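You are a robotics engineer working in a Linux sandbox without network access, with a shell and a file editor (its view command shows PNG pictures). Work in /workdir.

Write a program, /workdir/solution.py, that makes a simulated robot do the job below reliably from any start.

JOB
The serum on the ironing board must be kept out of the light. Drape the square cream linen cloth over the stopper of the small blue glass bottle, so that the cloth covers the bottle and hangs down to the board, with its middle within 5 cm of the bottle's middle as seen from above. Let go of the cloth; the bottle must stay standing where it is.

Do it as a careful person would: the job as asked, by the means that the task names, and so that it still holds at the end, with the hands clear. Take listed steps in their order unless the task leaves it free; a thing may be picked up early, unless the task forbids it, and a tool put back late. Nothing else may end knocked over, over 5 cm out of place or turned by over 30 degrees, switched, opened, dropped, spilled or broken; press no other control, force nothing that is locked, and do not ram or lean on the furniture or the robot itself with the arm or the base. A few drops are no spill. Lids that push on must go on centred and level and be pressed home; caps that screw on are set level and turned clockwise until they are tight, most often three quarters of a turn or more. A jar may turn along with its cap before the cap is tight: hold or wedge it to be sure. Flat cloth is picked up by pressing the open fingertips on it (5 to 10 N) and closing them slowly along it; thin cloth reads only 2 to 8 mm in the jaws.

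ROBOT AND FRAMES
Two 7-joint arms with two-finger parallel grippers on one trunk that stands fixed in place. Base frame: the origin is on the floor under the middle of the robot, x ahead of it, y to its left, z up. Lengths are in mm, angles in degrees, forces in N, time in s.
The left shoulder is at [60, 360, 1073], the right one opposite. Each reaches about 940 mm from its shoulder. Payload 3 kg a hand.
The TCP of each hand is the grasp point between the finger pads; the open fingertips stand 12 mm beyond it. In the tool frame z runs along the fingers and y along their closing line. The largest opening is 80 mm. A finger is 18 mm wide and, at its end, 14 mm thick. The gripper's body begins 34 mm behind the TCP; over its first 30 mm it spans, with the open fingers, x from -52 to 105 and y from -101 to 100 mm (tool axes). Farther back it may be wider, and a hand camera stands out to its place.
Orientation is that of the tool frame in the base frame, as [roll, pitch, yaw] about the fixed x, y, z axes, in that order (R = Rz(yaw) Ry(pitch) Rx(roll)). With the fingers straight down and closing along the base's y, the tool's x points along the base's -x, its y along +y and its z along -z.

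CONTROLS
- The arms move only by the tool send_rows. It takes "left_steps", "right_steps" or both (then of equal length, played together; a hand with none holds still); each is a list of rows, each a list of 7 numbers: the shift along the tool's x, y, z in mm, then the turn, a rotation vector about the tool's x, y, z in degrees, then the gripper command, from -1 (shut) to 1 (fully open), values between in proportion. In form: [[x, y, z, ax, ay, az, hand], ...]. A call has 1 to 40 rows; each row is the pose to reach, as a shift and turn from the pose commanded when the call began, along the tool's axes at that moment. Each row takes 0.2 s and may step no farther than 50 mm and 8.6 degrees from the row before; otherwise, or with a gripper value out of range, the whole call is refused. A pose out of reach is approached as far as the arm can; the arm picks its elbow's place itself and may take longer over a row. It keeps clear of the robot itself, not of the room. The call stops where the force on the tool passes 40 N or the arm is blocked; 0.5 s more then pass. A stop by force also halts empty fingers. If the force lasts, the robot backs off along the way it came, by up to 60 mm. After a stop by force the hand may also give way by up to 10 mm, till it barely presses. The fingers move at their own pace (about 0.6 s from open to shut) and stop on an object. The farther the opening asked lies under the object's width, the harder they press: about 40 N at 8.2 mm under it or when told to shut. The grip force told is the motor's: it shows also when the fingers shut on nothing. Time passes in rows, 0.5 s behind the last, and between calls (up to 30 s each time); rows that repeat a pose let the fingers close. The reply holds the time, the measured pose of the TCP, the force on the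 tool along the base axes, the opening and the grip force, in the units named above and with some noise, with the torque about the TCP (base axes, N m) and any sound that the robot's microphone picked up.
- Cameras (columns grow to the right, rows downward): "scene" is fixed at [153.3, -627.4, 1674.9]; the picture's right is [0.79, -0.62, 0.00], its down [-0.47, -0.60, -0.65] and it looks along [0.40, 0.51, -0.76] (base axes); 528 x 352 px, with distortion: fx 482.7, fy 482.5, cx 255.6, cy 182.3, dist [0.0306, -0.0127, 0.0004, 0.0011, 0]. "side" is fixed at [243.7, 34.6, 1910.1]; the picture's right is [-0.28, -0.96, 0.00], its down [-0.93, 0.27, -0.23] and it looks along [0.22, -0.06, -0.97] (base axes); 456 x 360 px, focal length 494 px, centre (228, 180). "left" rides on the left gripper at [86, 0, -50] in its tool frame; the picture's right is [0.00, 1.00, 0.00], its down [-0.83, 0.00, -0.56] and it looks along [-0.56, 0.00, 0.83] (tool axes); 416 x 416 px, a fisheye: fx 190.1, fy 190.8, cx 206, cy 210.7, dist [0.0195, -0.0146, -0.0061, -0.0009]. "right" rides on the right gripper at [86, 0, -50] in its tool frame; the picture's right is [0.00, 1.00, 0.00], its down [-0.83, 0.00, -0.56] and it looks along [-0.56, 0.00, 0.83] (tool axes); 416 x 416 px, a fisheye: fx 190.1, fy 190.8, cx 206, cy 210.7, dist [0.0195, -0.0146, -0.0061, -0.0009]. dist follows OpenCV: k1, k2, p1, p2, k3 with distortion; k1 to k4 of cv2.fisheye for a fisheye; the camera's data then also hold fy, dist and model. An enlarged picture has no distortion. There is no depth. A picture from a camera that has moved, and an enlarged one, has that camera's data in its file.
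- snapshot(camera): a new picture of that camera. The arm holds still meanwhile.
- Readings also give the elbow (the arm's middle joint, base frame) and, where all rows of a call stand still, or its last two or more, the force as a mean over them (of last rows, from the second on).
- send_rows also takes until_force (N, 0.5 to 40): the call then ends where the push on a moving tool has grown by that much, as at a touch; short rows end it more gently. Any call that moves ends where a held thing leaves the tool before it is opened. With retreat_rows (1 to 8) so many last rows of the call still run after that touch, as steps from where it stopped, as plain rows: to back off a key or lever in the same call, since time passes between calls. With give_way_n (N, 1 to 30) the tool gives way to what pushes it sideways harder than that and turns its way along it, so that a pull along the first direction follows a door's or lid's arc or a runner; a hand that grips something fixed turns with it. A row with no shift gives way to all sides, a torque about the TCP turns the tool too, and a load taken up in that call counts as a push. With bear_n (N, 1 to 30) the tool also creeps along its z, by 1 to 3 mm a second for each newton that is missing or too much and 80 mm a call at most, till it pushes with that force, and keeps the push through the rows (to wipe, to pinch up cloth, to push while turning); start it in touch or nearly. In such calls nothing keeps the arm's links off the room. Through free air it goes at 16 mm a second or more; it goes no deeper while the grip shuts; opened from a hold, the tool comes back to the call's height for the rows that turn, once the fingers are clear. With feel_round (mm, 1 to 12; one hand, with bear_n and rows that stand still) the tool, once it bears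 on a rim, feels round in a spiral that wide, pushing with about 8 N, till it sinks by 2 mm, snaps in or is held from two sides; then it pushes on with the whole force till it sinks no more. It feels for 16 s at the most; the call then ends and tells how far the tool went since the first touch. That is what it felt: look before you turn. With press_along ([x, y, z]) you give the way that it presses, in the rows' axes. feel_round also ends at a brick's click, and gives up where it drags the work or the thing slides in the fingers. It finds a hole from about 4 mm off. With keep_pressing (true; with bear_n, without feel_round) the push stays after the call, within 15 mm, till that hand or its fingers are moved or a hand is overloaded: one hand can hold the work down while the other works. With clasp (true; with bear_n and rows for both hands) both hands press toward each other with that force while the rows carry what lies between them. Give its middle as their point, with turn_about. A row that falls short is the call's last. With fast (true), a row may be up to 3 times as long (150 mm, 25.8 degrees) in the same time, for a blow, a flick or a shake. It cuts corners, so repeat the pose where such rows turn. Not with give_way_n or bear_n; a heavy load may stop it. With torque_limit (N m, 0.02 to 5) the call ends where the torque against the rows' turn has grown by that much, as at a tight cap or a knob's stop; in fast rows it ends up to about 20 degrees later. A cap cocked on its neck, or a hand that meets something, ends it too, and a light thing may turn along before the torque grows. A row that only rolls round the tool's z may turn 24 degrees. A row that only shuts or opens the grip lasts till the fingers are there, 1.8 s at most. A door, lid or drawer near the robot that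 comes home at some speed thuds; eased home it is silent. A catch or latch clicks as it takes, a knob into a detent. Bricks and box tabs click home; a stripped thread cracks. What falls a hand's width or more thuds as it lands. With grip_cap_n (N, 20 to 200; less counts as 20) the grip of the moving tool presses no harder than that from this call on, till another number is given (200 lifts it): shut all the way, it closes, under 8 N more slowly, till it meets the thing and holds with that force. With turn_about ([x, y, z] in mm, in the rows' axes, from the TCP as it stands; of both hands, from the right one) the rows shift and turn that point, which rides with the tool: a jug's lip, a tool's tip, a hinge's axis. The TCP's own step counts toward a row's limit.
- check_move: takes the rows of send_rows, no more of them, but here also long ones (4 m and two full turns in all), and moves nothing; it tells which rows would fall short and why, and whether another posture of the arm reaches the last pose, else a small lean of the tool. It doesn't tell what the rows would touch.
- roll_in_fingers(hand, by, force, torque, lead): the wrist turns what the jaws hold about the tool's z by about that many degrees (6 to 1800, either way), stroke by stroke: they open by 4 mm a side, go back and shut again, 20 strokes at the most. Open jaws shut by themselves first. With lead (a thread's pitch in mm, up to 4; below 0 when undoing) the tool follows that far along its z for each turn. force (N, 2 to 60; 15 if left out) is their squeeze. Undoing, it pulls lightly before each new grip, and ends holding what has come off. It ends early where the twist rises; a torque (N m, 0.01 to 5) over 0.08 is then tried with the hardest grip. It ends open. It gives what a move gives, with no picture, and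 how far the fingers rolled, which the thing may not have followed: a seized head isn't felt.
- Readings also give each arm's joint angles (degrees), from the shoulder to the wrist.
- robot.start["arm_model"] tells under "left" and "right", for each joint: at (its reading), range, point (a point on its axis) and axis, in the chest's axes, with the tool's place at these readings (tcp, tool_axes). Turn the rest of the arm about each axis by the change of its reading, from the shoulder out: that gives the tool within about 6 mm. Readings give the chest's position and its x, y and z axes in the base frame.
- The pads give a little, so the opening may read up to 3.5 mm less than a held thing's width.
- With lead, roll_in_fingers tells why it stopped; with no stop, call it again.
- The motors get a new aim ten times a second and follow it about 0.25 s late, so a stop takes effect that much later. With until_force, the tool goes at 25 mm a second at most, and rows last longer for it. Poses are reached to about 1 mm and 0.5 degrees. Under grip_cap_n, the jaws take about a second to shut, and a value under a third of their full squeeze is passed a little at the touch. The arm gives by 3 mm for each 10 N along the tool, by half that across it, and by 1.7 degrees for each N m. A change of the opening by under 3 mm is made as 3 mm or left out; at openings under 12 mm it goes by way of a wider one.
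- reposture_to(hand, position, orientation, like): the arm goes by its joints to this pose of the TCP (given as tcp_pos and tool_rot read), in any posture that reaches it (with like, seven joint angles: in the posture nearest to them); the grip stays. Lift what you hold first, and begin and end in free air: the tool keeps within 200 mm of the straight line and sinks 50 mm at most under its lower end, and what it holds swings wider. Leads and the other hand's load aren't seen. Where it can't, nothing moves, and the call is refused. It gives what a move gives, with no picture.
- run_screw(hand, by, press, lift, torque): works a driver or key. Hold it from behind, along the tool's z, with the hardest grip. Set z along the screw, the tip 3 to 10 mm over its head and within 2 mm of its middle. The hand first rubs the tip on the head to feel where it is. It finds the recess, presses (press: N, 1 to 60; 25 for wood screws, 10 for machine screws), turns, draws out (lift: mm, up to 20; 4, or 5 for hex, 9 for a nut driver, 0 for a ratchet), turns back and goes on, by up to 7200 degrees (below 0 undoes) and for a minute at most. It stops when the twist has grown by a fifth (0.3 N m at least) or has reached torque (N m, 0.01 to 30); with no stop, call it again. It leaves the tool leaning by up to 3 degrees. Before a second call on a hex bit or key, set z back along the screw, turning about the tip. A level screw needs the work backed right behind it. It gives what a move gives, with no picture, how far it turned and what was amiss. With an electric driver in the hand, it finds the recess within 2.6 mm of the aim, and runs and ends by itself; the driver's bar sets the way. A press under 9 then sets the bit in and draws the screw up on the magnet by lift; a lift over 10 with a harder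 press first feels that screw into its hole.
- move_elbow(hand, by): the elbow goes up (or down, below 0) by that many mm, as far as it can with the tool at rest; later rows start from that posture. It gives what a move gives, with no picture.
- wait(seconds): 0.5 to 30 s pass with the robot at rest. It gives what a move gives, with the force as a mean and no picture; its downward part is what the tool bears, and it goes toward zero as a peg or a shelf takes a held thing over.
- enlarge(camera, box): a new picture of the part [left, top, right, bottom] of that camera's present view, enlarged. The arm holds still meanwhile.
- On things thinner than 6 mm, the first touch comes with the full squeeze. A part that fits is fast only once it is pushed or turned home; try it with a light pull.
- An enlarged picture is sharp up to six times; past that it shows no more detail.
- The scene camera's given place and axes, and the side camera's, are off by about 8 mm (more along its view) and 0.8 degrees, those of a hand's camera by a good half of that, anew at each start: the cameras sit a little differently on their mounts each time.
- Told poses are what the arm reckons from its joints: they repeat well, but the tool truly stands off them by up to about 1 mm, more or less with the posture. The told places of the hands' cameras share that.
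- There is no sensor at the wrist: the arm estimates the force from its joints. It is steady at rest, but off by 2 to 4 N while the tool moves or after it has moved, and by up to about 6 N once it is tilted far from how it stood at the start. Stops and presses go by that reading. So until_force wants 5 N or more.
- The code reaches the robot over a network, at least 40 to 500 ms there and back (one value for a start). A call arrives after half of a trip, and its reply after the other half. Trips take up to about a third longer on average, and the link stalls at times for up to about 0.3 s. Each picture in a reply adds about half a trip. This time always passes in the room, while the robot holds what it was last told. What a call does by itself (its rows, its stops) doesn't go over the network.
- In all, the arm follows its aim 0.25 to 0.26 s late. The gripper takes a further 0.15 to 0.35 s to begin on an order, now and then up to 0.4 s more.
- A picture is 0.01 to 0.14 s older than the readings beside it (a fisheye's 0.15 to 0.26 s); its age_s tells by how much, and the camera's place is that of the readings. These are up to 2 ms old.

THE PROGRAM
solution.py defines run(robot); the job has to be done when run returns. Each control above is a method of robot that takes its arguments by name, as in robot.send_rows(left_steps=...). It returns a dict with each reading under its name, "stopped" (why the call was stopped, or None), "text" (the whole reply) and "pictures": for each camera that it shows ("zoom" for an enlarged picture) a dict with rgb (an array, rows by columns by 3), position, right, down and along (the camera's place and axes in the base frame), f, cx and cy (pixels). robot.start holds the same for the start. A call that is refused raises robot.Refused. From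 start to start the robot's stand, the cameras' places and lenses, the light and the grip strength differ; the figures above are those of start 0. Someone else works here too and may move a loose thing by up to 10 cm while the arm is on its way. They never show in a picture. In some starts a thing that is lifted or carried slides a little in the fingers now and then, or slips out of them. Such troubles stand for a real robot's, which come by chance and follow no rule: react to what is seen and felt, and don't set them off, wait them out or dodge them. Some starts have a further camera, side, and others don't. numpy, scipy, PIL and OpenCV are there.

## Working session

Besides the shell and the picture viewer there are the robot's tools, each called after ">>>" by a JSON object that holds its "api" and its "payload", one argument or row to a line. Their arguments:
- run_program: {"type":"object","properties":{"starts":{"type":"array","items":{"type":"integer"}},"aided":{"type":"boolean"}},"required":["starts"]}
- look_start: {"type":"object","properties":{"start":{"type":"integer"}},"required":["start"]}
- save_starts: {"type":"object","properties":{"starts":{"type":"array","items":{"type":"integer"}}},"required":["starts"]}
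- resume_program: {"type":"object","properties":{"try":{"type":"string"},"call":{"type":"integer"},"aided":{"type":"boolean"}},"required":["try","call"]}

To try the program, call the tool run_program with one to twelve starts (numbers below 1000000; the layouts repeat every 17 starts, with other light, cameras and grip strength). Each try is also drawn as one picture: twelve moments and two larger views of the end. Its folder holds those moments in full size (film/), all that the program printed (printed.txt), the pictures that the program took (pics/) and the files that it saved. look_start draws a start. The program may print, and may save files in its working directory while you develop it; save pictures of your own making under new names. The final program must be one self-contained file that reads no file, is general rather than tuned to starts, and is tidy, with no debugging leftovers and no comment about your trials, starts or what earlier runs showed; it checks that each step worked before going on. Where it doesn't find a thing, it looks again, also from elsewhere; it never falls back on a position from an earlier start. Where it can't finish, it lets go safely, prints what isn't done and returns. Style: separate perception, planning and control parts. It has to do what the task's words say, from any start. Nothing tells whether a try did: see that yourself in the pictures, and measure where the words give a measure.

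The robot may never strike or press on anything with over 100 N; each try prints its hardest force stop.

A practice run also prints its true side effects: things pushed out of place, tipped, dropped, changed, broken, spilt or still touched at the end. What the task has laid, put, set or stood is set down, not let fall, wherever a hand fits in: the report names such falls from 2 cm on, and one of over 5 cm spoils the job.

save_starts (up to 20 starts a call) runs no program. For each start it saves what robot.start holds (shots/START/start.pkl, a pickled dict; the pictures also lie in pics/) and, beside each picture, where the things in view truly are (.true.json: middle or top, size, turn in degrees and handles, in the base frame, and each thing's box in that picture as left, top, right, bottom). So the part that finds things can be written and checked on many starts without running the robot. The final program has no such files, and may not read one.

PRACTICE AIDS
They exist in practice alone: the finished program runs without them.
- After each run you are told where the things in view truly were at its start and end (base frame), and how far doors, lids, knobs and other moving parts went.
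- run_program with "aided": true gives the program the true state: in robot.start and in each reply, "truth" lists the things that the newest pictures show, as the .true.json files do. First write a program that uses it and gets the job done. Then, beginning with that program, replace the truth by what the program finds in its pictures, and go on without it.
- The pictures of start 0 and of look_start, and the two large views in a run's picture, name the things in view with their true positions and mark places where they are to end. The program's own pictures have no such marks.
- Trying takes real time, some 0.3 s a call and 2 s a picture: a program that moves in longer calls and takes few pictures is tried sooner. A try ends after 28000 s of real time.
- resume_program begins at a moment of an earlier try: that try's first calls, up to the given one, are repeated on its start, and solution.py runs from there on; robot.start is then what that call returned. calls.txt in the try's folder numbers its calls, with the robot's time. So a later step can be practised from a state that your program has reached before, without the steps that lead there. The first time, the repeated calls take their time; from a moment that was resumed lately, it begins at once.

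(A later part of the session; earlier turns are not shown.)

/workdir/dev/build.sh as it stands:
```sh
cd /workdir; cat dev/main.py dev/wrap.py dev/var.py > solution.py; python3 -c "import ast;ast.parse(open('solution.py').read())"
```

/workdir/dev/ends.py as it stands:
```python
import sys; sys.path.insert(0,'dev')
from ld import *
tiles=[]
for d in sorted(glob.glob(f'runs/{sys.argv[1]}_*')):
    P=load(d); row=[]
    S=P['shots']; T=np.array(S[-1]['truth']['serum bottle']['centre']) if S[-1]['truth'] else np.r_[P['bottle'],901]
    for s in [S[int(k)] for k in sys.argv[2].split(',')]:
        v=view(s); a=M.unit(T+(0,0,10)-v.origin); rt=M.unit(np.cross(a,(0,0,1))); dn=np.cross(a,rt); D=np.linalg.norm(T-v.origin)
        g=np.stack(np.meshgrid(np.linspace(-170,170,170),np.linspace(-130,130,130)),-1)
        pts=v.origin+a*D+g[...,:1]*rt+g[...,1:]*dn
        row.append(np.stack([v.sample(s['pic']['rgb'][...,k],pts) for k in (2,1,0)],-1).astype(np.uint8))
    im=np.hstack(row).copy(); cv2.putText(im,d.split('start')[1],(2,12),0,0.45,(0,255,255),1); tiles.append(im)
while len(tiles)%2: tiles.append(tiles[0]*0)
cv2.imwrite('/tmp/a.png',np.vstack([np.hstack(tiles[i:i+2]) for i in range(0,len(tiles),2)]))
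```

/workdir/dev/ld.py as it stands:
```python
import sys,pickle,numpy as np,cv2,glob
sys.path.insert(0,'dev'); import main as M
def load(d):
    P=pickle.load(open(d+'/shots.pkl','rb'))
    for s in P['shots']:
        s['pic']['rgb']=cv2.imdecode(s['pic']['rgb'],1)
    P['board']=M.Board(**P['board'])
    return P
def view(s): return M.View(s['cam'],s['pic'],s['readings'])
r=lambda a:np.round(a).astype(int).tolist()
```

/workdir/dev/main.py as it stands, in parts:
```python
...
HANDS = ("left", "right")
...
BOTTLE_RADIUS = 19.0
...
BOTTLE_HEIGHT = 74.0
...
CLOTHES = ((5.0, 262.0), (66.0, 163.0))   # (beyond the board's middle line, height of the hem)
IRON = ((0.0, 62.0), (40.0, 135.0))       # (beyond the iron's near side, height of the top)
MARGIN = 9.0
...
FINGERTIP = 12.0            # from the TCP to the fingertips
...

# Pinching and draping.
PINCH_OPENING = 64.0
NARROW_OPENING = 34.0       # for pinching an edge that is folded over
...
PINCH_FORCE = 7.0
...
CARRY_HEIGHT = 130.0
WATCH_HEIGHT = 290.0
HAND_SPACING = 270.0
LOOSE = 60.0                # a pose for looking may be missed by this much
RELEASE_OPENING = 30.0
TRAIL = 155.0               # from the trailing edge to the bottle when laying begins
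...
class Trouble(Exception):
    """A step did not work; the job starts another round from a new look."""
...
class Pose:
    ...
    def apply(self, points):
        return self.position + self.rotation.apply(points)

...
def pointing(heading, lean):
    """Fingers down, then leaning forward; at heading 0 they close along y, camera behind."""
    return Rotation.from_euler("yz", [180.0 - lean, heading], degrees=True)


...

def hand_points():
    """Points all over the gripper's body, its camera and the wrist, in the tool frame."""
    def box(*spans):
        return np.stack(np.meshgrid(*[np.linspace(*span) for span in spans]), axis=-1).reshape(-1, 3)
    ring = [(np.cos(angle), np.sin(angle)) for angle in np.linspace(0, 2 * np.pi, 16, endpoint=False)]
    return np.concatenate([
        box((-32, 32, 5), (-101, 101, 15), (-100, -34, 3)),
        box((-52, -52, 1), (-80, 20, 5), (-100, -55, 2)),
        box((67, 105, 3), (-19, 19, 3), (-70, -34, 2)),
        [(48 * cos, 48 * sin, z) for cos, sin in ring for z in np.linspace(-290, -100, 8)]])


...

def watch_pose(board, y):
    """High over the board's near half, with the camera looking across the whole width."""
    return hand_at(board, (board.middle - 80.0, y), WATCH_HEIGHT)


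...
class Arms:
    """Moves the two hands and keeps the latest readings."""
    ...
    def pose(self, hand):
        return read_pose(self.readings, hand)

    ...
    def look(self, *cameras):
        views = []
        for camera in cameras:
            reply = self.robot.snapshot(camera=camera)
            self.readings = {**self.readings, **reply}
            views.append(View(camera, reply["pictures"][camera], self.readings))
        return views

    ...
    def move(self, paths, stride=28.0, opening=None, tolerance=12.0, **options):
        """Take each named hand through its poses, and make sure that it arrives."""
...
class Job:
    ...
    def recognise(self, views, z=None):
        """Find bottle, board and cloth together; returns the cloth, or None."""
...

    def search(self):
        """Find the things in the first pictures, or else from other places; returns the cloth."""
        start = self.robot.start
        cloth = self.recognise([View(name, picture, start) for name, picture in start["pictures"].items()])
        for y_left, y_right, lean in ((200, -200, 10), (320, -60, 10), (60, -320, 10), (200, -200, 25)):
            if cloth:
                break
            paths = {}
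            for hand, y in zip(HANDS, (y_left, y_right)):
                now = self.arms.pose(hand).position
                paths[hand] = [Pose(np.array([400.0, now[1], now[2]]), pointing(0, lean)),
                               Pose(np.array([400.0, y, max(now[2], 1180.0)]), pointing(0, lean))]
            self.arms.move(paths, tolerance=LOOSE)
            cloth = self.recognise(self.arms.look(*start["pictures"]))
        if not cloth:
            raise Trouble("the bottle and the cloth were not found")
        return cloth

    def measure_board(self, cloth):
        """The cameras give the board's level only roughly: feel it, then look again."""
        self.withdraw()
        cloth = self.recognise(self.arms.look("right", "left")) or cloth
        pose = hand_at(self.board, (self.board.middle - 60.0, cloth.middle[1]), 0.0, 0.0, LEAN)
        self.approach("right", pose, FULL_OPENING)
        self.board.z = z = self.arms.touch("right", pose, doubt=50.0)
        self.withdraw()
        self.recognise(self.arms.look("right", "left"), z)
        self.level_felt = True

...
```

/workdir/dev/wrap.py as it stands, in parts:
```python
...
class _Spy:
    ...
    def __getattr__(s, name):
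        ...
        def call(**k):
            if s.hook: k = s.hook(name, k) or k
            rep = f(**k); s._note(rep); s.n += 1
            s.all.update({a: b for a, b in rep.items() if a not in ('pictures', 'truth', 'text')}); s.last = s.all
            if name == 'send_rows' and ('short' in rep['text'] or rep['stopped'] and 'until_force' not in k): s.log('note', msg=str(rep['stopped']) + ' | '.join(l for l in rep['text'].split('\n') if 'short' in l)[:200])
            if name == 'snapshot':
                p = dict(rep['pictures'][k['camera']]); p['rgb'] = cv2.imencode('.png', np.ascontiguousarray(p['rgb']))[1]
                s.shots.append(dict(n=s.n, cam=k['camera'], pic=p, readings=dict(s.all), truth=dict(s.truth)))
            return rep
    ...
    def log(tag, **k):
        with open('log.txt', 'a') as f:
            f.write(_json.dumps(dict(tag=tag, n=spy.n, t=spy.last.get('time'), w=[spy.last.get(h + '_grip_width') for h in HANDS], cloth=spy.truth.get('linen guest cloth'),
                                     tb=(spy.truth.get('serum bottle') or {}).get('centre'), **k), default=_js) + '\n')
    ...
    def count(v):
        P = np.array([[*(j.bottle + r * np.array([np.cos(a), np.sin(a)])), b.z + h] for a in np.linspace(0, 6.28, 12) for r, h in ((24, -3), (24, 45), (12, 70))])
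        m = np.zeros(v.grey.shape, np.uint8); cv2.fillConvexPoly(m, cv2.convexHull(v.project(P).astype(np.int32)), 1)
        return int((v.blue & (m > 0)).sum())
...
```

View /tmp/a.png

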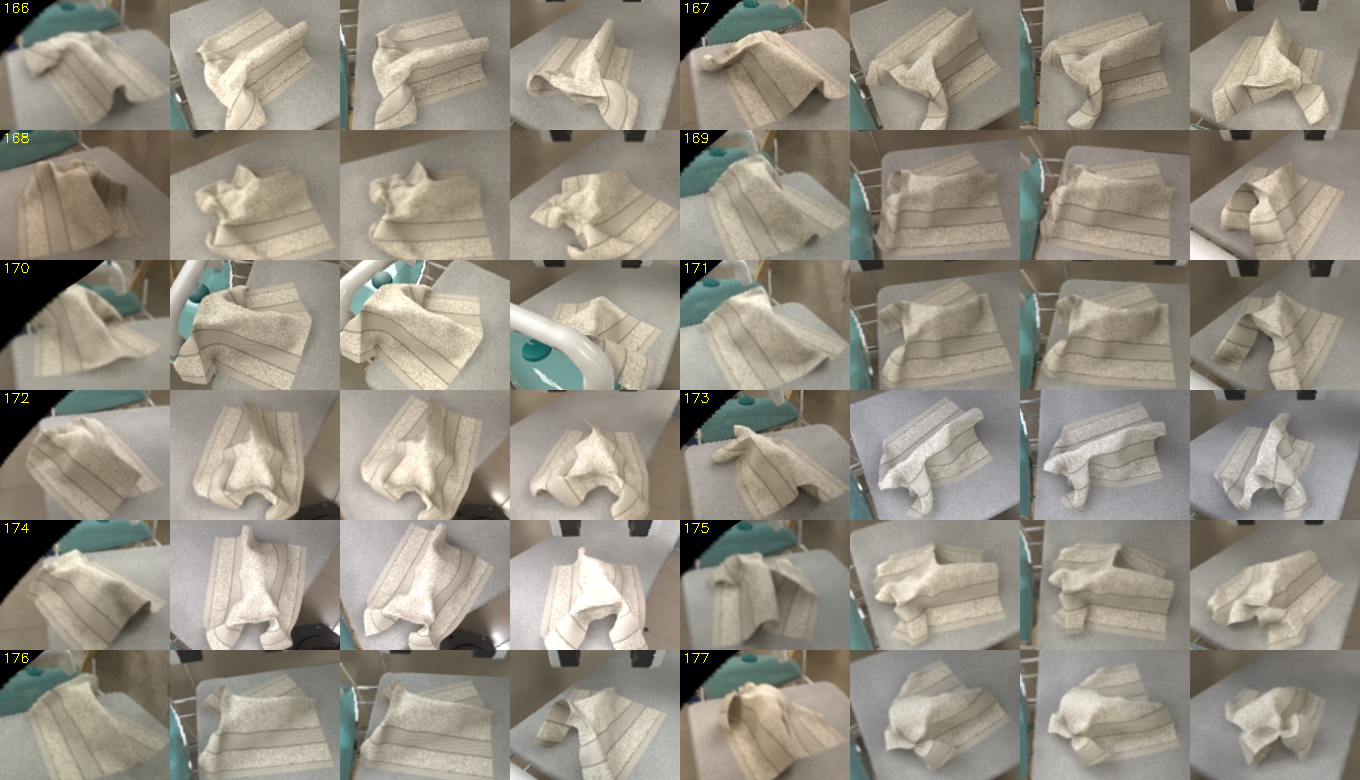

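```bash
cd /workdir/dev && python3 - <<'EOF'
s=open('main.py').read()
def rep(a,b,n=1):
    global s
    assert s.count(a)==n,(a,s.count(a))
    s=s.replace(a,b)
i=s.index('def hand_points():'); j=s.index('def watch_pose(')
s=s[:i]+'''def box_points(*spans):
    return np.stack(np.meshgrid(*[np.linspace(*span) for span in spans]), axis=-1).reshape(-1, 3)


# Points all over the gripper's body, its camera, the wrist and the fingers, in the tool frame.
BODY_POINTS = np.concatenate([
    box_points((-32, 32, 5), (-101, 101, 15), (-100, -34, 3)),
    box_points((-52, -52, 1), (-80, 20, 5), (-100, -55, 2)),
    box_points((67, 105, 3), (-19, 19, 3), (-70, -34, 2)),
    [(48 * np.cos(angle), 48 * np.sin(angle), z)
     for angle in np.radians(np.arange(0, 360, 22.5)) for z in np.linspace(-290, -100, 8)]])
FINGER_POINTS = box_points((-12, 12, 2), (-50, 50, 5), (-30, FINGERTIP, 3))


def is_clear(pose, board, bottle):
    """Whether the hand keeps its margin from the board, the bottle, the iron and the clothes."""
    x, y, height = (pose.apply(BODY_POINTS) - (0.0, 0.0, board.z)).T
    beside_bottle = np.hypot(x - bottle[0], y - bottle[1]) - BOTTLE_RADIUS
    gaps = [height, np.maximum(beside_bottle - 3.0, height - BOTTLE_HEIGHT - 5.0)]
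    x, y, height = (pose.apply(np.concatenate([BODY_POINTS, FINGER_POINTS])) - (0.0, 0.0, board.z)).T
    gaps += [np.maximum(board.iron + beyond - y, height - top) for beyond, top in IRON]
    gaps += [np.maximum(board.middle + beyond - x, hem - height) for beyond, hem in CLOTHES]
    return min(gap.min() for gap in gaps) >= MARGIN


'''+s[j:]
i=s.index('    def search(self):'); j=s.index('    def measure_board(')
s=s[:i]+'''    def search(self):
        """Find the things from where the hands are, or else from other places; returns the cloth."""
        cameras = list(self.robot.start["pictures"])
        for lookout in (None, *LOOKOUTS):
            if lookout:
                self.arms.move({hand: path_to_lookout(self.arms.pose(hand), y, lookout["lean"])
                                for hand, y in zip(HANDS, lookout["y"])}, tolerance=LOOSE)
            cloth = self.recognise(self.arms.look(*cameras))
            if cloth:
                return cloth
        raise Trouble("the bottle and the cloth were not found")

'''+s[j:]
rep('''def watch_pose(board, y):''','''def path_to_lookout(now, y, lean):
    """Back towards the robot, then up and across, to look for the board from there."""
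    rotation = pointing(0.0, lean)
    return [Pose(np.array([LOOKOUT_X, *now.position[1:]]), rotation),
            Pose(np.array([LOOKOUT_X, y, max(now.position[2], LOOKOUT_Z)]), rotation)]


def watch_pose(board, y):''')
rep('''# Pinching and draping.
''','''# Looking.
LOOKOUT_X, LOOKOUT_Z = 400.0, 1180.0
LOOKOUTS = ({"y": (200.0, -200.0), "lean": 10.0}, {"y": (320.0, -60.0), "lean": 10.0},
            {"y": (60.0, -320.0), "lean": 10.0}, {"y": (200.0, -200.0), "lean": 25.0})
WATCH_HEIGHT = 290.0
LOOSE = 60.0                # a pose for looking may be missed by this much

# Pinching and draping.
''')
rep('''WATCH_HEIGHT = 290.0
HAND_SPACING = 270.0
LOOSE = 60.0                # a pose for looking may be missed by this much
''','''HAND_SPACING = 270.0
''')
open('main.py','w').write(s)
EOF
cat > var_misc.py <<'EOF'
def _variant(rng, spy):
    mode = ['miss1', 'blank1', 'blank2', 'blank4', 'belief', 'belief', 'missall', 'notouch'][int(rng.integers(0, 8))]
    st = dict(n=0)
    if mode.startswith('miss'):
        def hook(name, k):
            if name == 'send_rows' and k.get('bear_n') == PINCH_FORCE and (st['n'] < 1 or mode == 'missall'):
                st['n'] += 1
                return dict(left_steps=[[r[0], r[1], r[2] - 12] + list(r[3:]) for r in k['left_steps']])
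        spy.hook = hook
    elif mode.startswith('blank'):
        orig = Job.recognise
        def rec(self, views, z=None):
            st['n'] += 1
            c = orig(self, views, z)
            if st['n'] <= int(mode[-1]):
                spy.log('blank', found=bool(c), z=self.board and round(self.board.z)); self.board = None
                return None
            return c
        Job.recognise = rec
    elif mode == 'belief':
        orig = Job.drape
        ang = rng.uniform(0, 2 * np.pi); d = rng.uniform(40, 90) * np.array([np.cos(ang), np.sin(ang)])
        def drape(self, cloth):
            st['n'] += 1
            if st['n'] == 1: self.bottle = self.bottle + d; spy.log('belief', d=np.round(d).tolist())
            return orig(self, cloth)
        Job.drape = drape
    else:
        orig = Arms.touch
        def touch(self, *a, **k):
            st['n'] += 1; z = orig(self, *a, **k)
            if st['n'] in (1, 3): raise Trouble('injected')
            return z
        Arms.touch = touch
    return dict(INSPECT=True, MODE=mode)
EOF
cp var_misc.py var.py; sh build.sh
```

```text
(no output)
```

>>> {"api": "run_program", "payload": {
  "starts": [178,179,180,181,182,183,184,185,186,187,188,189],
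  "aided": true
}}

```text
start 178: the program ran to its end; ended at 68 s after 47 calls; force stops 1, the hardest at 53 N; side effects: none; picture: runs/016_start178/film.png
truly, at the start (base frame, mm): linen guest cloth middle [580.0, -138.0, 880.0], its own corners [[720.0, -277.0, 880.0], [720.0, 2.0, 880.0], [440.0, 3.0, 880.0], [440.0, -277.0, 880.0]], 100% lying open; ironing board top top [580.0, -137.0, 879.0], turned -90.0 degrees; iron heat dial middle [565.0, 309.0, 939.0], turned to 0.0 degrees (shut 0.0, open 270.0); serum cap middle [540.0, 100.0, 938.0], turned 90.0 degrees; serum bottle middle [540.0, 100.0, 901.0], turned 90.0 degrees; iron middle [580.0, 309.0, 936.0], turned -180.0 degrees; deodorant cap middle [610.0, -430.0, 969.0], turned 90.0 degrees; ironing board middle [580.0, -250.0, 439.0], turned -90.0 degrees; deodorant stick middle [610.0, -430.0, 919.0], turned 90.0 degrees; iron plug middle [988.0, 309.0, 920.0], turned -90.0 degrees
truly, at the end (base frame, mm): linen guest cloth middle [534.0, 87.0, 902.0], its own corners [[650.0, -25.0, 880.0], [577.0, 197.0, 880.0], [402.0, 117.0, 880.0], [449.0, -43.0, 880.0]], 59% lying open; ironing board top top [580.0, -137.0, 879.0], turned -90.0 degrees; serum cap middle [540.0, 100.0, 938.0], turned 90.0 degrees; serum bottle middle [540.0, 100.0, 901.0], turned 90.0 degrees; iron heat dial middle [565.0, 309.0, 939.0], turned to 0.0 degrees (shut 0.0, open 270.0); iron middle [580.0, 309.0, 936.0], turned -180.0 degrees; ironing board middle [580.0, -250.0, 439.0], turned -90.0 degrees; deodorant cap middle [610.0, -430.0, 969.0], turned 90.0 degrees; deodorant stick middle [610.0, -430.0, 919.0], turned 90.0 degrees
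truly, parts that move: iron heat dial turns from 0 (shut) to 270 (open) degrees: 0 at the start, 0 to 0 on the way, 0 at the end

start 179: the program ran to its end; ended at 81 s after 59 calls; force stops 0; side effects: none; picture: runs/016_start179/film.png
truly, at the start (base frame, mm): linen guest cloth middle [530.0, -87.0, 880.0], its own corners [[670.0, -227.0, 880.0], [670.0, 53.0, 880.0], [390.0, 53.0, 880.0], [390.0, -227.0, 880.0]], 100% lying open; ironing board top top [530.0, -87.0, 879.0], turned -90.0 degrees; serum cap middle [490.0, 150.0, 938.0], turned 90.0 degrees; serum bottle middle [490.0, 150.0, 901.0], turned 90.0 degrees; iron heat dial middle [515.0, 359.0, 939.0], turned to 0.0 degrees (shut 0.0, open 270.0); deodorant cap middle [560.0, -380.0, 969.0], turned 90.0 degrees; iron middle [530.0, 359.0, 936.0], turned -180.0 degrees; ironing board middle [530.0, -199.0, 439.0], turned -90.0 degrees; deodorant stick middle [560.0, -380.0, 919.0], turned 90.0 degrees
truly, at the end (base frame, mm): linen guest cloth middle [492.0, 149.0, 903.0], its own corners [[610.0, 40.0, 880.0], [525.0, 239.0, 885.0], [409.0, 242.0, 880.0], [434.0, 8.0, 880.0]], 60% lying open; ironing board top top [530.0, -87.0, 879.0], turned -90.0 degrees; serum cap middle [490.0, 150.0, 938.0], turned 90.0 degrees; iron heat dial middle [515.0, 359.0, 939.0], turned to 0.0 degrees (shut 0.0, open 270.0); serum bottle middle [490.0, 150.0, 901.0], turned 90.0 degrees; iron middle [530.0, 359.0, 936.0], turned -180.0 degrees; ironing board middle [530.0, -199.0, 439.0], turned -90.0 degrees; deodorant cap middle [560.0, -380.0, 969.0], turned 90.0 degrees; deodorant stick middle [560.0, -380.0, 919.0], turned 90.0 degrees
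truly, parts that move: iron heat dial turns from 0 (shut) to 270 (open) degrees: 0 at the start, 0 to 0 on the way, 0 at the end

start 180: the program ran to its end; ended at 82 s after 58 calls; force stops 0; side effects: none; picture: runs/016_start180/film.png
truly, at the start (base frame, mm): linen guest cloth middle [530.0, -137.0, 880.0], its own corners [[670.0, -277.0, 880.0], [670.0, 3.0, 880.0], [390.0, 3.0, 880.0], [390.0, -277.0, 880.0]], 100% lying open; ironing board top top [530.0, -137.0, 879.0], turned -90.0 degrees; serum cap middle [490.0, 100.0, 938.0], turned 90.0 degrees; iron heat dial middle [515.0, 309.0, 939.0], turned to 0.0 degrees (shut 0.0, open 270.0); serum bottle middle [490.0, 100.0, 901.0], turned 90.0 degrees; iron middle [530.0, 309.0, 936.0], turned -180.0 degrees; deodorant cap middle [560.0, -430.0, 969.0], turned 90.0 degrees; deodorant stick middle [560.0, -430.0, 919.0], turned 90.0 degrees; ironing board middle [530.0, -249.0, 439.0], turned -90.0 degrees; blouse on a hanger middle [560.0, -116.0, 1545.0], turned 91.0 degrees; t-shirt on a hanger middle [623.0, -107.0, 1496.0], turned 89.0 degrees
truly, at the end (base frame, mm): linen guest cloth middle [484.0, 98.0, 903.0], its own corners [[607.0, -9.0, 880.0], [515.0, 238.0, 880.0], [353.0, 166.0, 884.0], [421.0, -48.0, 880.0]], 61% lying open; ironing board top top [530.0, -137.0, 879.0], turned -90.0 degrees; serum cap middle [490.0, 100.0, 938.0], turned 90.0 degrees; serum bottle middle [490.0, 100.0, 901.0], turned 90.0 degrees; iron heat dial middle [515.0, 309.0, 939.0], turned to 0.0 degrees (shut 0.0, open 270.0); iron middle [530.0, 309.0, 936.0], turned -180.0 degrees; ironing board middle [530.0, -249.0, 439.0], turned -90.0 degrees; deodorant cap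 middle [560.0, -430.0, 969.0], turned 90.0 degrees; deodorant stick middle [560.0, -430.0, 919.0], turned 90.0 degrees
truly, parts that move: iron heat dial turns from 0 (shut) to 270 (open) degrees: 0 at the start, 0 to 0 on the way, 0 at the end

start 181: the program ran to its end; ended at 233 s after 130 calls; force stops 0; side effects: none; picture: runs/016_start181/film.png
truly, at the start (base frame, mm): linen guest cloth middle [580.0, -137.0, 880.0], its own corners [[720.0, -277.0, 880.0], [720.0, 3.0, 880.0], [440.0, 3.0, 880.0], [440.0, -277.0, 880.0]], 100% lying open; ironing board top top [580.0, -137.0, 879.0], turned -90.0 degrees; iron heat dial middle [565.0, 309.0, 939.0], turned to 0.0 degrees (shut 0.0, open 270.0); serum cap middle [540.0, 100.0, 938.0], turned 90.0 degrees; iron middle [580.0, 309.0, 936.0], turned -180.0 degrees; serum bottle middle [540.0, 100.0, 901.0], turned 90.0 degrees; deodorant cap middle [610.0, -430.0, 969.0], turned 90.0 degrees; ironing board middle [580.0, -249.0, 439.0], turned -90.0 degrees; deodorant stick middle [610.0, -430.0, 919.0], turned 90.0 degrees
truly, at the end (base frame, mm): linen guest cloth middle [580.0, -137.0, 880.0], its own corners [[720.0, -277.0, 880.0], [720.0, 3.0, 880.0], [441.0, 3.0, 880.0], [440.0, -277.0, 880.0]], 100% lying open; ironing board top top [580.0, -137.0, 879.0], turned -90.0 degrees; serum cap middle [540.0, 100.0, 938.0], turned 90.0 degrees; serum bottle middle [540.0, 100.0, 901.0], turned 90.0 degrees; iron heat dial middle [565.0, 309.0, 939.0], turned to 0.0 degrees (shut 0.0, open 270.0); iron middle [580.0, 309.0, 936.0], turned -180.0 degrees; ironing board middle [580.0, -249.0, 439.0], turned -90.0 degrees; deodorant cap middle [610.0, -430.0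, 969.0], turned 90.0 degrees; deodorant stick middle [610.0, -430.0, 919.0], turned 90.0 degrees
truly, parts that move: iron heat dial turns from 0 (shut) to 270 (open) degrees: 0 at the start, 0 to 0 on the way, 0 at the end

start 182: the program ran to its end; ended at 60 s after 47 calls; force stops 0; side effects: none; picture: runs/016_start182/film.png
truly, at the start (base frame, mm): linen guest cloth middle [530.0, -87.0, 880.0], its own corners [[670.0, -227.0, 880.0], [670.0, 53.0, 880.0], [390.0, 53.0, 880.0], [390.0, -227.0, 880.0]], 100% lying open; ironing board top top [530.0, -87.0, 879.0], turned -90.0 degrees; iron heat dial middle [515.0, 359.0, 939.0], turned to 0.0 degrees (shut 0.0, open 270.0); iron middle [530.0, 359.0, 936.0], turned -180.0 degrees; serum cap middle [490.0, 150.0, 938.0], turned 90.0 degrees; serum bottle middle [490.0, 150.0, 901.0], turned 90.0 degrees; deodorant cap middle [560.0, -380.0, 969.0], turned 90.0 degrees; deodorant stick middle [560.0, -380.0, 919.0], turned 90.0 degrees; iron plug middle [937.0, 359.0, 920.0], turned -90.0 degrees; ironing board middle [530.0, -199.0, 439.0], turned -90.0 degrees; blouse on a hanger middle [560.0, -66.0, 1545.0], turned 91.0 degrees; t-shirt on a hanger middle [623.0, -57.0, 1496.0], turned 89.0 degrees
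truly, at the end (base frame, mm): linen guest cloth middle [494.0, 145.0, 905.0], its own corners [[621.0, 38.0, 880.0], [507.0, 233.0, 880.0], [437.0, 242.0, 880.0], [409.0, 15.0, 880.0]], 58% lying open; ironing board top top [530.0, -87.0, 879.0], turned -90.0 degrees; serum cap middle [490.0, 150.0, 938.0], turned 90.0 degrees; serum bottle middle [490.0, 150.0, 901.0], turned 90.0 degrees; iron heat dial middle [515.0, 359.0, 939.0], turned to 0.0 degrees (shut 0.0, open 270.0); iron middle [530.0, 359.0, 936.0], turned -180.0 degrees; ironing board middle [530.0, -199.0, 439.0], turned -90.0 degrees; deodorant cap middle [560.0, -380.0, 969.0], turned 90.0 degrees; deodorant stick middle [560.0, -380.0, 919.0], turned 90.0 degrees
truly, parts that move: iron heat dial turns from 0 (shut) to 270 (open) degrees: 0 at the start, 0 to 0 on the way, 0 at the end

start 183: the program ran to its end; ended at 88 s after 71 calls; force stops 0; side effects: none; picture: runs/016_start183/film.png
truly, at the start (base frame, mm): linen guest cloth middle [530.0, -138.0, 880.0], its own corners [[670.0, -277.0, 880.0], [670.0, 2.0, 880.0], [390.0, 3.0, 880.0], [390.0, -277.0, 880.0]], 100% lying open; ironing board top top [530.0, -137.0, 879.0], turned -90.0 degrees; serum cap middle [490.0, 100.0, 938.0], turned 90.0 degrees; serum bottle middle [490.0, 100.0, 901.0], turned 90.0 degrees; iron heat dial middle [515.0, 309.0, 939.0], turned to 0.0 degrees (shut 0.0, open 270.0); deodorant cap middle [560.0, -430.0, 969.0], turned 90.0 degrees; iron middle [530.0, 309.0, 936.0], turned -180.0 degrees; deodorant stick middle [560.0, -430.0, 919.0], turned 90.0 degrees; ironing board middle [530.0, -250.0, 439.0], turned -90.0 degrees
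truly, at the end (base frame, mm): linen guest cloth middle [493.0, 110.0, 903.0], its own corners [[633.0, 8.0, 880.0], [507.0, 237.0, 880.0], [424.0, 208.0, 880.0], [420.0, -30.0, 880.0]], 63% lying open; ironing board top top [530.0, -137.0, 879.0], turned -90.0 degrees; serum cap middle [490.0, 100.0, 938.0], turned 90.0 degrees; iron heat dial middle [515.0, 309.0, 939.0], turned to 0.0 degrees (shut 0.0, open 270.0); serum bottle middle [490.0, 100.0, 901.0], turned 90.0 degrees; iron middle [530.0, 309.0, 936.0], turned -180.0 degrees; ironing board middle [530.0, -250.0, 439.0], turned -90.0 degrees; deodorant cap middle [560.0, -430.0, 969.0], turned 90.0 degrees; deodorant stick middle [560.0, -430.0, 919.0], turned 90.0 degrees
truly, parts that move: iron heat dial turns from 0 (shut) to 270 (open) degrees: 0 at the start, 0 to 0 on the way, 0 at the end

start 184: the program ran to its end; ended at 73 s after 47 calls; force stops 0; side effects: none; picture: runs/016_start184/film.png
truly, at the start (base frame, mm): linen guest cloth middle [580.0, -137.0, 880.0], its own corners [[720.0, -277.0, 880.0], [720.0, 3.0, 880.0], [440.0, 3.0, 880.0], [440.0, -277.0, 880.0]], 100% lying open; ironing board top top [580.0, -137.0, 879.0], turned -90.0 degrees; iron heat dial middle [565.0, 309.0, 939.0], turned to 0.0 degrees (shut 0.0, open 270.0); serum cap middle [540.0, 100.0, 938.0], turned 90.0 degrees; iron middle [580.0, 309.0, 936.0], turned -180.0 degrees; serum bottle middle [540.0, 100.0, 901.0], turned 90.0 degrees; deodorant cap middle [610.0, -430.0, 969.0], turned 90.0 degrees; ironing board middle [580.0, -249.0, 439.0], turned -90.0 degrees; deodorant stick middle [610.0, -430.0, 919.0], turned 90.0 degrees; iron plug middle [987.0,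 309.0, 920.0], turned -90.0 degrees
truly, at the end (base frame, mm): linen guest cloth middle [534.0, 115.0, 907.0], its own corners [[666.0, 17.0, 880.0], [536.0, 208.0, 880.0], [448.0, 215.0, 880.0], [461.0, -28.0, 880.0]], 60% lying open; ironing board top top [580.0, -137.0, 879.0], turned -90.0 degrees; iron heat dial middle [565.0, 309.0, 939.0], turned to 0.0 degrees (shut 0.0, open 270.0); serum cap middle [540.0, 100.0, 938.0], turned 90.0 degrees; serum bottle middle [540.0, 100.0, 901.0], turned 90.0 degrees; iron middle [580.0, 309.0, 936.0], turned -180.0 degrees; ironing board middle [580.0, -249.0, 439.0], turned -90.0 degrees; deodorant cap middle [610.0, -430.0, 969.0], turned 90.0 degrees; deodorant stick middle [610.0, -430.0, 919.0], turned 90.0 degrees
truly, parts that move: iron heat dial turns from 0 (shut) to 270 (open) degrees: 0 at the start, 0 to 0 on the way, 0 at the end

start 185: the program ran to its end; ended at 69 s after 52 calls; force stops 0; side effects: none; picture: runs/016_start185/film.png
truly, at the start (base frame, mm): linen guest cloth middle [530.0, -137.0, 880.0], its own corners [[670.0, -277.0, 880.0], [670.0, 3.0, 880.0], [390.0, 3.0, 880.0], [390.0, -277.0, 880.0]], 100% lying open; ironing board top top [530.0, -137.0, 879.0], turned -90.0 degrees; iron heat dial middle [515.0, 309.0, 939.0], turned to 0.0 degrees (shut 0.0, open 270.0); serum cap middle [490.0, 100.0, 938.0], turned 90.0 degrees; serum bottle middle [490.0, 100.0, 901.0], turned 90.0 degrees; iron middle [530.0, 309.0, 936.0], turned -180.0 degrees; deodorant cap middle [560.0, -430.0, 969.0], turned 90.0 degrees; deodorant stick middle [560.0, -430.0, 919.0], turned 90.0 degrees; ironing board middle [530.0, -249.0, 439.0], turned -90.0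 degrees; blouse on a hanger middle [560.0, -116.0, 1545.0], turned 91.0 degrees; t-shirt on a hanger middle [623.0, -107.0, 1496.0], turned 89.0 degrees
truly, at the end (base frame, mm): linen guest cloth middle [483.0, 108.0, 905.0], its own corners [[606.0, -6.0, 880.0], [522.0, 245.0, 887.0], [400.0, 216.0, 880.0], [402.0, -29.0, 880.0]], 62% lying open; ironing board top top [530.0, -137.0, 879.0], turned -90.0 degrees; serum cap middle [490.0, 100.0, 938.0], turned 90.0 degrees; iron heat dial middle [515.0, 309.0, 939.0], turned to 0.0 degrees (shut 0.0, open 270.0); serum bottle middle [490.0, 100.0, 901.0], turned 90.0 degrees; iron middle [530.0, 309.0, 936.0], turned -180.0 degrees; ironing board middle [530.0, -249.0, 439.0], turned -90.0 degrees; deodorant cap middle [560.0, -430.0, 969.0], turned 90.0 degrees; deodorant stick middle [560.0, -430.0, 919.0], turned 90.0 degrees
truly, parts that move: iron heat dial turns from 0 (shut) to 270 (open) degrees: 0 at the start, 0 to 0 on the way, 0 at the end

start 186: the program ran to its end; ended at 200 s after 130 calls; force stops 0; side effects: none; picture: runs/016_start186/film.png
truly, at the start (base frame, mm): linen guest cloth middle [580.0, -138.0, 880.0], its own corners [[720.0, -277.0, 880.0], [720.0, 2.0, 880.0], [440.0, 3.0, 880.0], [440.0, -277.0, 880.0]], 100% lying open; ironing board top top [580.0, -137.0, 879.0], turned -90.0 degrees; serum cap middle [540.0, 100.0, 938.0], turned 90.0 degrees; iron heat dial middle [565.0, 309.0, 939.0], turned to 0.0 degrees (shut 0.0, open 270.0); serum bottle middle [540.0, 100.0, 901.0], turned 90.0 degrees; deodorant cap middle [610.0, -430.0, 969.0], turned 90.0 degrees; iron middle [580.0, 309.0, 936.0], turned -180.0 degrees; deodorant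 stick middle [610.0, -430.0, 919.0], turned 90.0 degrees; ironing board middle [580.0, -250.0, 439.0], turned -90.0 degrees
truly, at the end (base frame, mm): linen guest cloth middle [580.0, -137.0, 880.0], its own corners [[720.0, -277.0, 880.0], [720.0, 2.0, 880.0], [440.0, 3.0, 880.0], [440.0, -277.0, 880.0]], 100% lying open; ironing board top top [580.0, -137.0, 879.0], turned -90.0 degrees; serum cap middle [540.0, 100.0, 938.0], turned 90.0 degrees; iron heat dial middle [565.0, 309.0, 939.0], turned to 0.0 degrees (shut 0.0, open 270.0); serum bottle middle [540.0, 100.0, 901.0], turned 90.0 degrees; iron middle [580.0, 309.0, 936.0], turned -180.0 degrees; ironing board middle [580.0, -250.0, 439.0], turned -90.0 degrees; deodorant cap middle [610.0, -430.0, 969.0], turned 90.0 degrees; deodorant stick middle [610.0, -430.0, 919.0], turned 90.0 degrees
truly, parts that move: iron heat dial turns from 0 (shut) to 270 (open) degrees: 0 at the start, 0 to 0 on the way, 0 at the end

start 187: the program ran to its end; ended at 81 s after 53 calls; force stops 0; side effects: none; picture: runs/016_start187/film.png
truly, at the start (base frame, mm): linen guest cloth middle [530.0, -87.0, 880.0], its own corners [[670.0, -227.0, 880.0], [670.0, 53.0, 880.0], [390.0, 53.0, 880.0], [390.0, -227.0, 880.0]], 100% lying open; ironing board top top [530.0, -87.0, 879.0], turned -90.0 degrees; serum cap middle [490.0, 150.0, 938.0], turned 90.0 degrees; iron heat dial middle [515.0, 359.0, 939.0], turned to 0.0 degrees (shut 0.0, open 270.0); serum bottle middle [490.0, 150.0, 901.0], turned 90.0 degrees; iron middle [530.0, 359.0, 936.0], turned -180.0 degrees; deodorant cap middle [560.0, -380.0, 969.0], turned 90.0 degrees; deodorant stick middle [560.0, -380.0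, 919.0], turned 90.0 degrees; ironing board middle [530.0, -199.0, 439.0], turned -90.0 degrees; blouse on a hanger middle [560.0, -66.0, 1545.0], turned 91.0 degrees; t-shirt on a hanger middle [623.0, -57.0, 1496.0], turned 89.0 degrees
truly, at the end (base frame, mm): linen guest cloth middle [491.0, 156.0, 901.0], its own corners [[611.0, 44.0, 880.0], [542.0, 307.0, 872.0], [400.0, 278.0, 880.0], [416.0, 10.0, 880.0]], 66% lying open; ironing board top top [530.0, -87.0, 879.0], turned -90.0 degrees; serum cap middle [490.0, 150.0, 938.0], turned 90.0 degrees; iron heat dial middle [515.0, 359.0, 939.0], turned to 0.0 degrees (shut 0.0, open 270.0); serum bottle middle [490.0, 150.0, 901.0], turned 90.0 degrees; iron middle [530.0, 359.0, 936.0], turned -180.0 degrees; ironing board middle [530.0, -199.0, 439.0], turned -90.0 degrees; deodorant cap middle [560.0, -380.0, 969.0], turned 90.0 degrees; deodorant stick middle [560.0, -380.0, 919.0], turned 90.0 degrees
truly, parts that move: iron heat dial turns from 0 (shut) to 270 (open) degrees: 0 at the start, 0 to 0 on the way, 0 at the end

start 188: the program ran to its end; ended at 110 s after 69 calls; force stops 0; side effects: none; picture: runs/016_start188/film.png
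truly, at the start (base frame, mm): linen guest cloth middle [530.0, -138.0, 880.0], its own corners [[670.0, -277.0, 880.0], [670.0, 2.0, 880.0], [390.0, 3.0, 880.0], [390.0, -277.0, 880.0]], 100% lying open; ironing board top top [530.0, -137.0, 879.0], turned -90.0 degrees; iron heat dial middle [515.0, 309.0, 939.0], turned to 0.0 degrees (shut 0.0, open 270.0); iron middle [530.0, 309.0, 936.0], turned -180.0 degrees; serum cap middle [490.0, 100.0, 938.0], turned 90.0 degrees; serum bottle middle [490.0, 100.0, 901.0], turned 90.0 degrees; deodorant cap middle [560.0, -430.0, 969.0], turned 90.0 degrees; ironing board middle [530.0, -250.0, 439.0], turned -90.0 degrees; deodorant stick middle [560.0, -430.0, 919.0], turned 90.0 degrees; iron plug middle [938.0, 309.0, 920.0], turned -90.0 degrees
truly, at the end (base frame, mm): linen guest cloth middle [488.0, 108.0, 904.0], its own corners [[609.0, -3.0, 880.0], [509.0, 207.0, 880.0], [397.0, 208.0, 885.0], [437.0, -36.0, 880.0]], 63% lying open; ironing board top top [530.0, -137.0, 879.0], turned -90.0 degrees; iron heat dial middle [515.0, 309.0, 939.0], turned to 0.0 degrees (shut 0.0, open 270.0); serum bottle middle [490.0, 100.0, 901.0], turned 90.0 degrees; iron middle [530.0, 309.0, 936.0], turned -180.0 degrees; ironing board middle [530.0, -250.0, 439.0], turned -90.0 degrees; deodorant cap middle [560.0, -430.0, 969.0], turned 90.0 degrees; deodorant stick middle [560.0, -430.0, 919.0], turned 90.0 degrees
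truly, parts that move: iron heat dial turns from 0 (shut) to 270 (open) degrees: 0 at the start, 0 to 0 on the way, 0 at the end

start 189: the program ran to its end; ended at 91 s after 58 calls; force stops 0; side effects: none; picture: runs/016_start189/film.png
truly, at the start (base frame, mm): linen guest cloth middle [580.0, -138.0, 880.0], its own corners [[720.0, -277.0, 880.0], [720.0, 2.0, 880.0], [440.0, 3.0, 880.0], [440.0, -277.0, 880.0]], 100% lying open; ironing board top top [580.0, -137.0, 879.0], turned -90.0 degrees; serum cap middle [540.0, 100.0, 938.0], turned 90.0 degrees; iron heat dial middle [565.0, 309.0, 939.0], turned to 0.0 degrees (shut 0.0, open 270.0); serum bottle middle [540.0, 100.0, 901.0], turned 90.0 degrees; iron middle [580.0, 309.0, 936.0], turned -180.0 degrees; deodorant cap middle [610.0, -430.0, 969.0], turned 90.0 degrees; ironing board middle [580.0, -250.0, 439.0], turned -90.0 degrees; deodorant stick middle [610.0, -430.0, 919.0], turned 90.0 degrees
truly, at the end (base frame, mm): linen guest cloth middle [538.0, 96.0, 905.0], its own corners [[674.0, 2.0, 880.0], [605.0, 148.0, 880.0], [410.0, 184.0, 880.0], [460.0, -35.0, 880.0]], 57% lying open; ironing board top top [580.0, -137.0, 879.0], turned -90.0 degrees; serum cap middle [540.0, 100.0, 938.0], turned 90.0 degrees; iron heat dial middle [565.0, 309.0, 939.0], turned to 0.0 degrees (shut 0.0, open 270.0); serum bottle middle [540.0, 100.0, 901.0], turned 90.0 degrees; iron middle [580.0, 309.0, 936.0], turned -180.0 degrees; ironing board middle [580.0, -250.0, 439.0], turned -90.0 degrees; deodorant cap middle [610.0, -430.0, 969.0], turned 90.0 degrees; deodorant stick middle [610.0, -430.0, 919.0], turned 90.0 degrees
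truly, parts that move: iron heat dial turns from 0 (shut) to 270 (open) degrees: 0 at the start, 0 to 0 on the way, 0 at the end
```

```bash
cd /workdir && python3 dev/res.py 016 | awk '!/^   #/ || c++<1000' | cut -c1-420 | awk '/^18[16] /{skip=1;n=0} /^[0-9]/{if($1!=181&&$1!=186)skip=0} {n++; if(!skip||n<3||n>10)print}'; cat runs/016_start178/calls.txt | head -50; python3 dev/ends.py 016 -4,-3,-2,-1
```

```text
178 ['belief']
   #17 R z2 a1.00  open {'o': 64,'length': 277} h[34,-144] belief {'d': [-44.0,48.0]} d(-140 s138) d(-65 s139) d(-15 s139) be[-3,-13] laid z65 CHK pk68.0 s[] m[-6,-2] TRUE[-6,-13] top77 op0.59 w201 tr[10,-134] <Done t63> blue[0,0]
179 ['miss1']
   #18 R z1 a1.00  open {'o': 64,'length': 277} h[33,-136] <TA: the pinch caught no cloth. t31>
   #29 R z1 a1.00  open {'o': 64,'length': 279} h[34,-136] d(-145 s136) d(-68 s141) d(-13 s139) be[-1,4] laid z64 CHK pk64.0 s[] m[-3,1] TRUE[2,-1] top75 op0.60 w178 tr[32,-126] <Done t75> blue[0,0]
180 ['miss1']
   #17 R z1 a1.00  open {'o': 64,'length': 274} h[39,-146] <TA: the pinch caught no cloth. t30>
   #28 R z1 a1.00  open {'o': 64,'length': 276} h[41,-144] d(-146 s150) d(-55 s145) d(-9 s143) be[0,-3] laid z65 CHK pk66.0 s[] m[-10,-1] TRUE[-6,-2] top75 op0.61 w190 tr[24,-128] <Done t77> blue[0,0]
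181 ['missall']
   #17 R z1 a1.00  open {'o': 64,'length': 267} h[37,-149] <TA: the pinch caught no cloth. t36>
   #116 R z1 a1.00  open {'o': 64,'length': 266} h[39,-149] <TA: the pinch caught no cloth. t220> <Not done: the cloth is not over the bottle. t226> blue[547,156]
182 ['belief']
   #17 R z1 a1.00  open {'o': 64,'length': 289} h[32,-136] belief {'d': [-43.0,65.0]} d(-136 s143) d(-60 s145) d(-10 s142) be[-4,-7] laid z65 CHK pk68.0 s[] m[6,4] TRUE[4,-5] top77 op0.58 w213 tr[25,-124] <Done t55> blue[0,0]
183 ['notouch'] <TA: injected. t10>
   #31 R z1 a1.00  open {'o': 64,'length': 282} h[34,-138] <TA: injected. t40>
   #41 R z1 a1.01  open {'o': 64,'length': 284} h[32,-136] d(-145 s141) d(-63 s146) d(-8 s148) be[-2,5] laid z64 CHK pk72.0 s[] m[1,15] TRUE[3,10] top75 op0.63 w216 tr[36,-111] <Done t83> blue[0,0]
184 ['belief']
   #17 R z1 a1.00  open {'o': 64,'length': 276} h[39,-144] belief {'d': [-51.0,41.0]} d(-166 s150) d(-54 s148) d(-6 s145) be[0,12] laid z66 CHK pk82.0 s[] m[-7,-4] TRUE[-6,15] top77 op0.60 w209 tr[24,-106] <Done t68> blue[0,0]
185 ['blank1'] blank {'found': True,'z': 874}
   #22 R z1 a1.00  open {'o': 64,'length': 282} h[31,-144] d(-148 s152) d(-53 s150) d(-4 s151) be[-6,1] laid z65 CHK pk66.0 s[] m[-12,10] TRUE[-7,8] top76 op0.62 w205 tr[14,-118] <Done t64> blue[0,0]
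186 ['missall']
   #17 R z1 a1.00  open {'o': 64,'length': 276} h[40,-146] <TA: the pinch caught no cloth. t29>
   #116 R z1 a1.00  open {'o': 64,'length': 276} h[41,-146] <TA: the pinch caught no cloth. t189> <Not done: the cloth is not over the bottle. t195> blue[509,155]
187 ['blank1'] blank {'found': True,'z': 870}
   #23 R z1 a1.00  open {'o': 64,'length': 282} h[37,-139] d(-145 s140) d(-64 s137) d(-17 s139) be[-1,1] laid z66 CHK pk68.0 s[] m[-6,16] TRUE[1,6] top77 op0.66 w197 tr[24,-123] <Done t75> blue[0,0]
188 ['notouch'] <TA: injected. t17>
   #29 R z1 a1.00  open {'o': 64,'length': 276} h[37,-142] <TA: injected. t52>
   #39 R z1 a1.00  open {'o': 64,'length': 277} h[38,-142] d(-150 s144) d(-59 s138) d(-16 s138) be[0,2] laid z65 CHK pk78.0 s[] m[-8,16] TRUE[-2,8] top76 op0.63 w175 tr[33,-120] <Done t104> blue[0,0]
189 ['miss1']
   #17 R z1 a1.00  open {'o': 64,'length': 274} h[34,-144] <TA: the pinch caught no cloth. t36>
   #28 R z1 a1.00  open {'o': 64,'length': 274} h[31,-142] d(-145 s151) d(-53 s149) d(-4 s147) be[-5,-1] laid z64 CHK pk68.0 s[] m[-6,-10] TRUE[-2,-4] top77 op0.57 w217 tr[27,-116] <Done t86> blue[0,0]
1 0.1 s snapshot
2 0.4 s snapshot
3 0.7 s snapshot
4 1.1 s snapshot
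5 3.8 s send_rows
6 6.1 s send_rows
7 6.3 s snapshot
8 6.6 s snapshot
9 10.1 s send_rows
10 11.2 s send_rows
11 14.4 s send_rows
12 15.4 s send_rows
13 19.1 s send_rows
14 19.3 s snapshot
15 19.6 s snapshot
16 20.3 s snapshot
17 20.6 s snapshot
18 24.7 s send_rows
19 24.9 s snapshot
20 25.2 s snapshot
21 27.1 s send_rows
22 29.3 s send_rows
23 30.6 s send_rows
24 35.5 s send_rows
25 38.4 s send_rows
26 38.7 s snapshot
27 39.0 s snapshot
28 41.2 s send_rows
29 41.4 s snapshot
30 41.7 s snapshot
31 43.4 s send_rows
32 43.6 s snapshot
33 43.9 s snapshot
34 46.0 s send_rows
35 49.5 s send_rows
36 51.0 s send_rows
37 54.1 s send_rows
38 54.2 s snapshot
39 54.6 s snapshot
40 56.2 s send_rows
41 56.4 s snapshot
42 59.4 s send_rows
43 59.6 s snapshot
44 63.1 s send_rows
45 67.2 s send_rows
46 67.5 s snapshot
47 67.8 s snapshot
```

```bash
cd /workdir/dev && python3 - <<'EOF'
s=open('wrap.py').read()
s=s.replace("            if name == 'snapshot':\n","""            if name == 'send_rows' and ('until_force' in k or 'bear_n' in k):
                h = 'left' if 'left_steps' in k else 'right'
                open('force.txt', 'a').write(f"{s.n} {h} z={rep[h + '_tcp_pos'][2]} F={rep[h + '_ft_force']} stopped={rep['stopped']} {[a for a in k if 'steps' not in a]}\\n")
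            if name == 'snapshot':
""")
open('wrap.py','w').write(s)
EOF
sh build.sh
```

```text
(no output)
```

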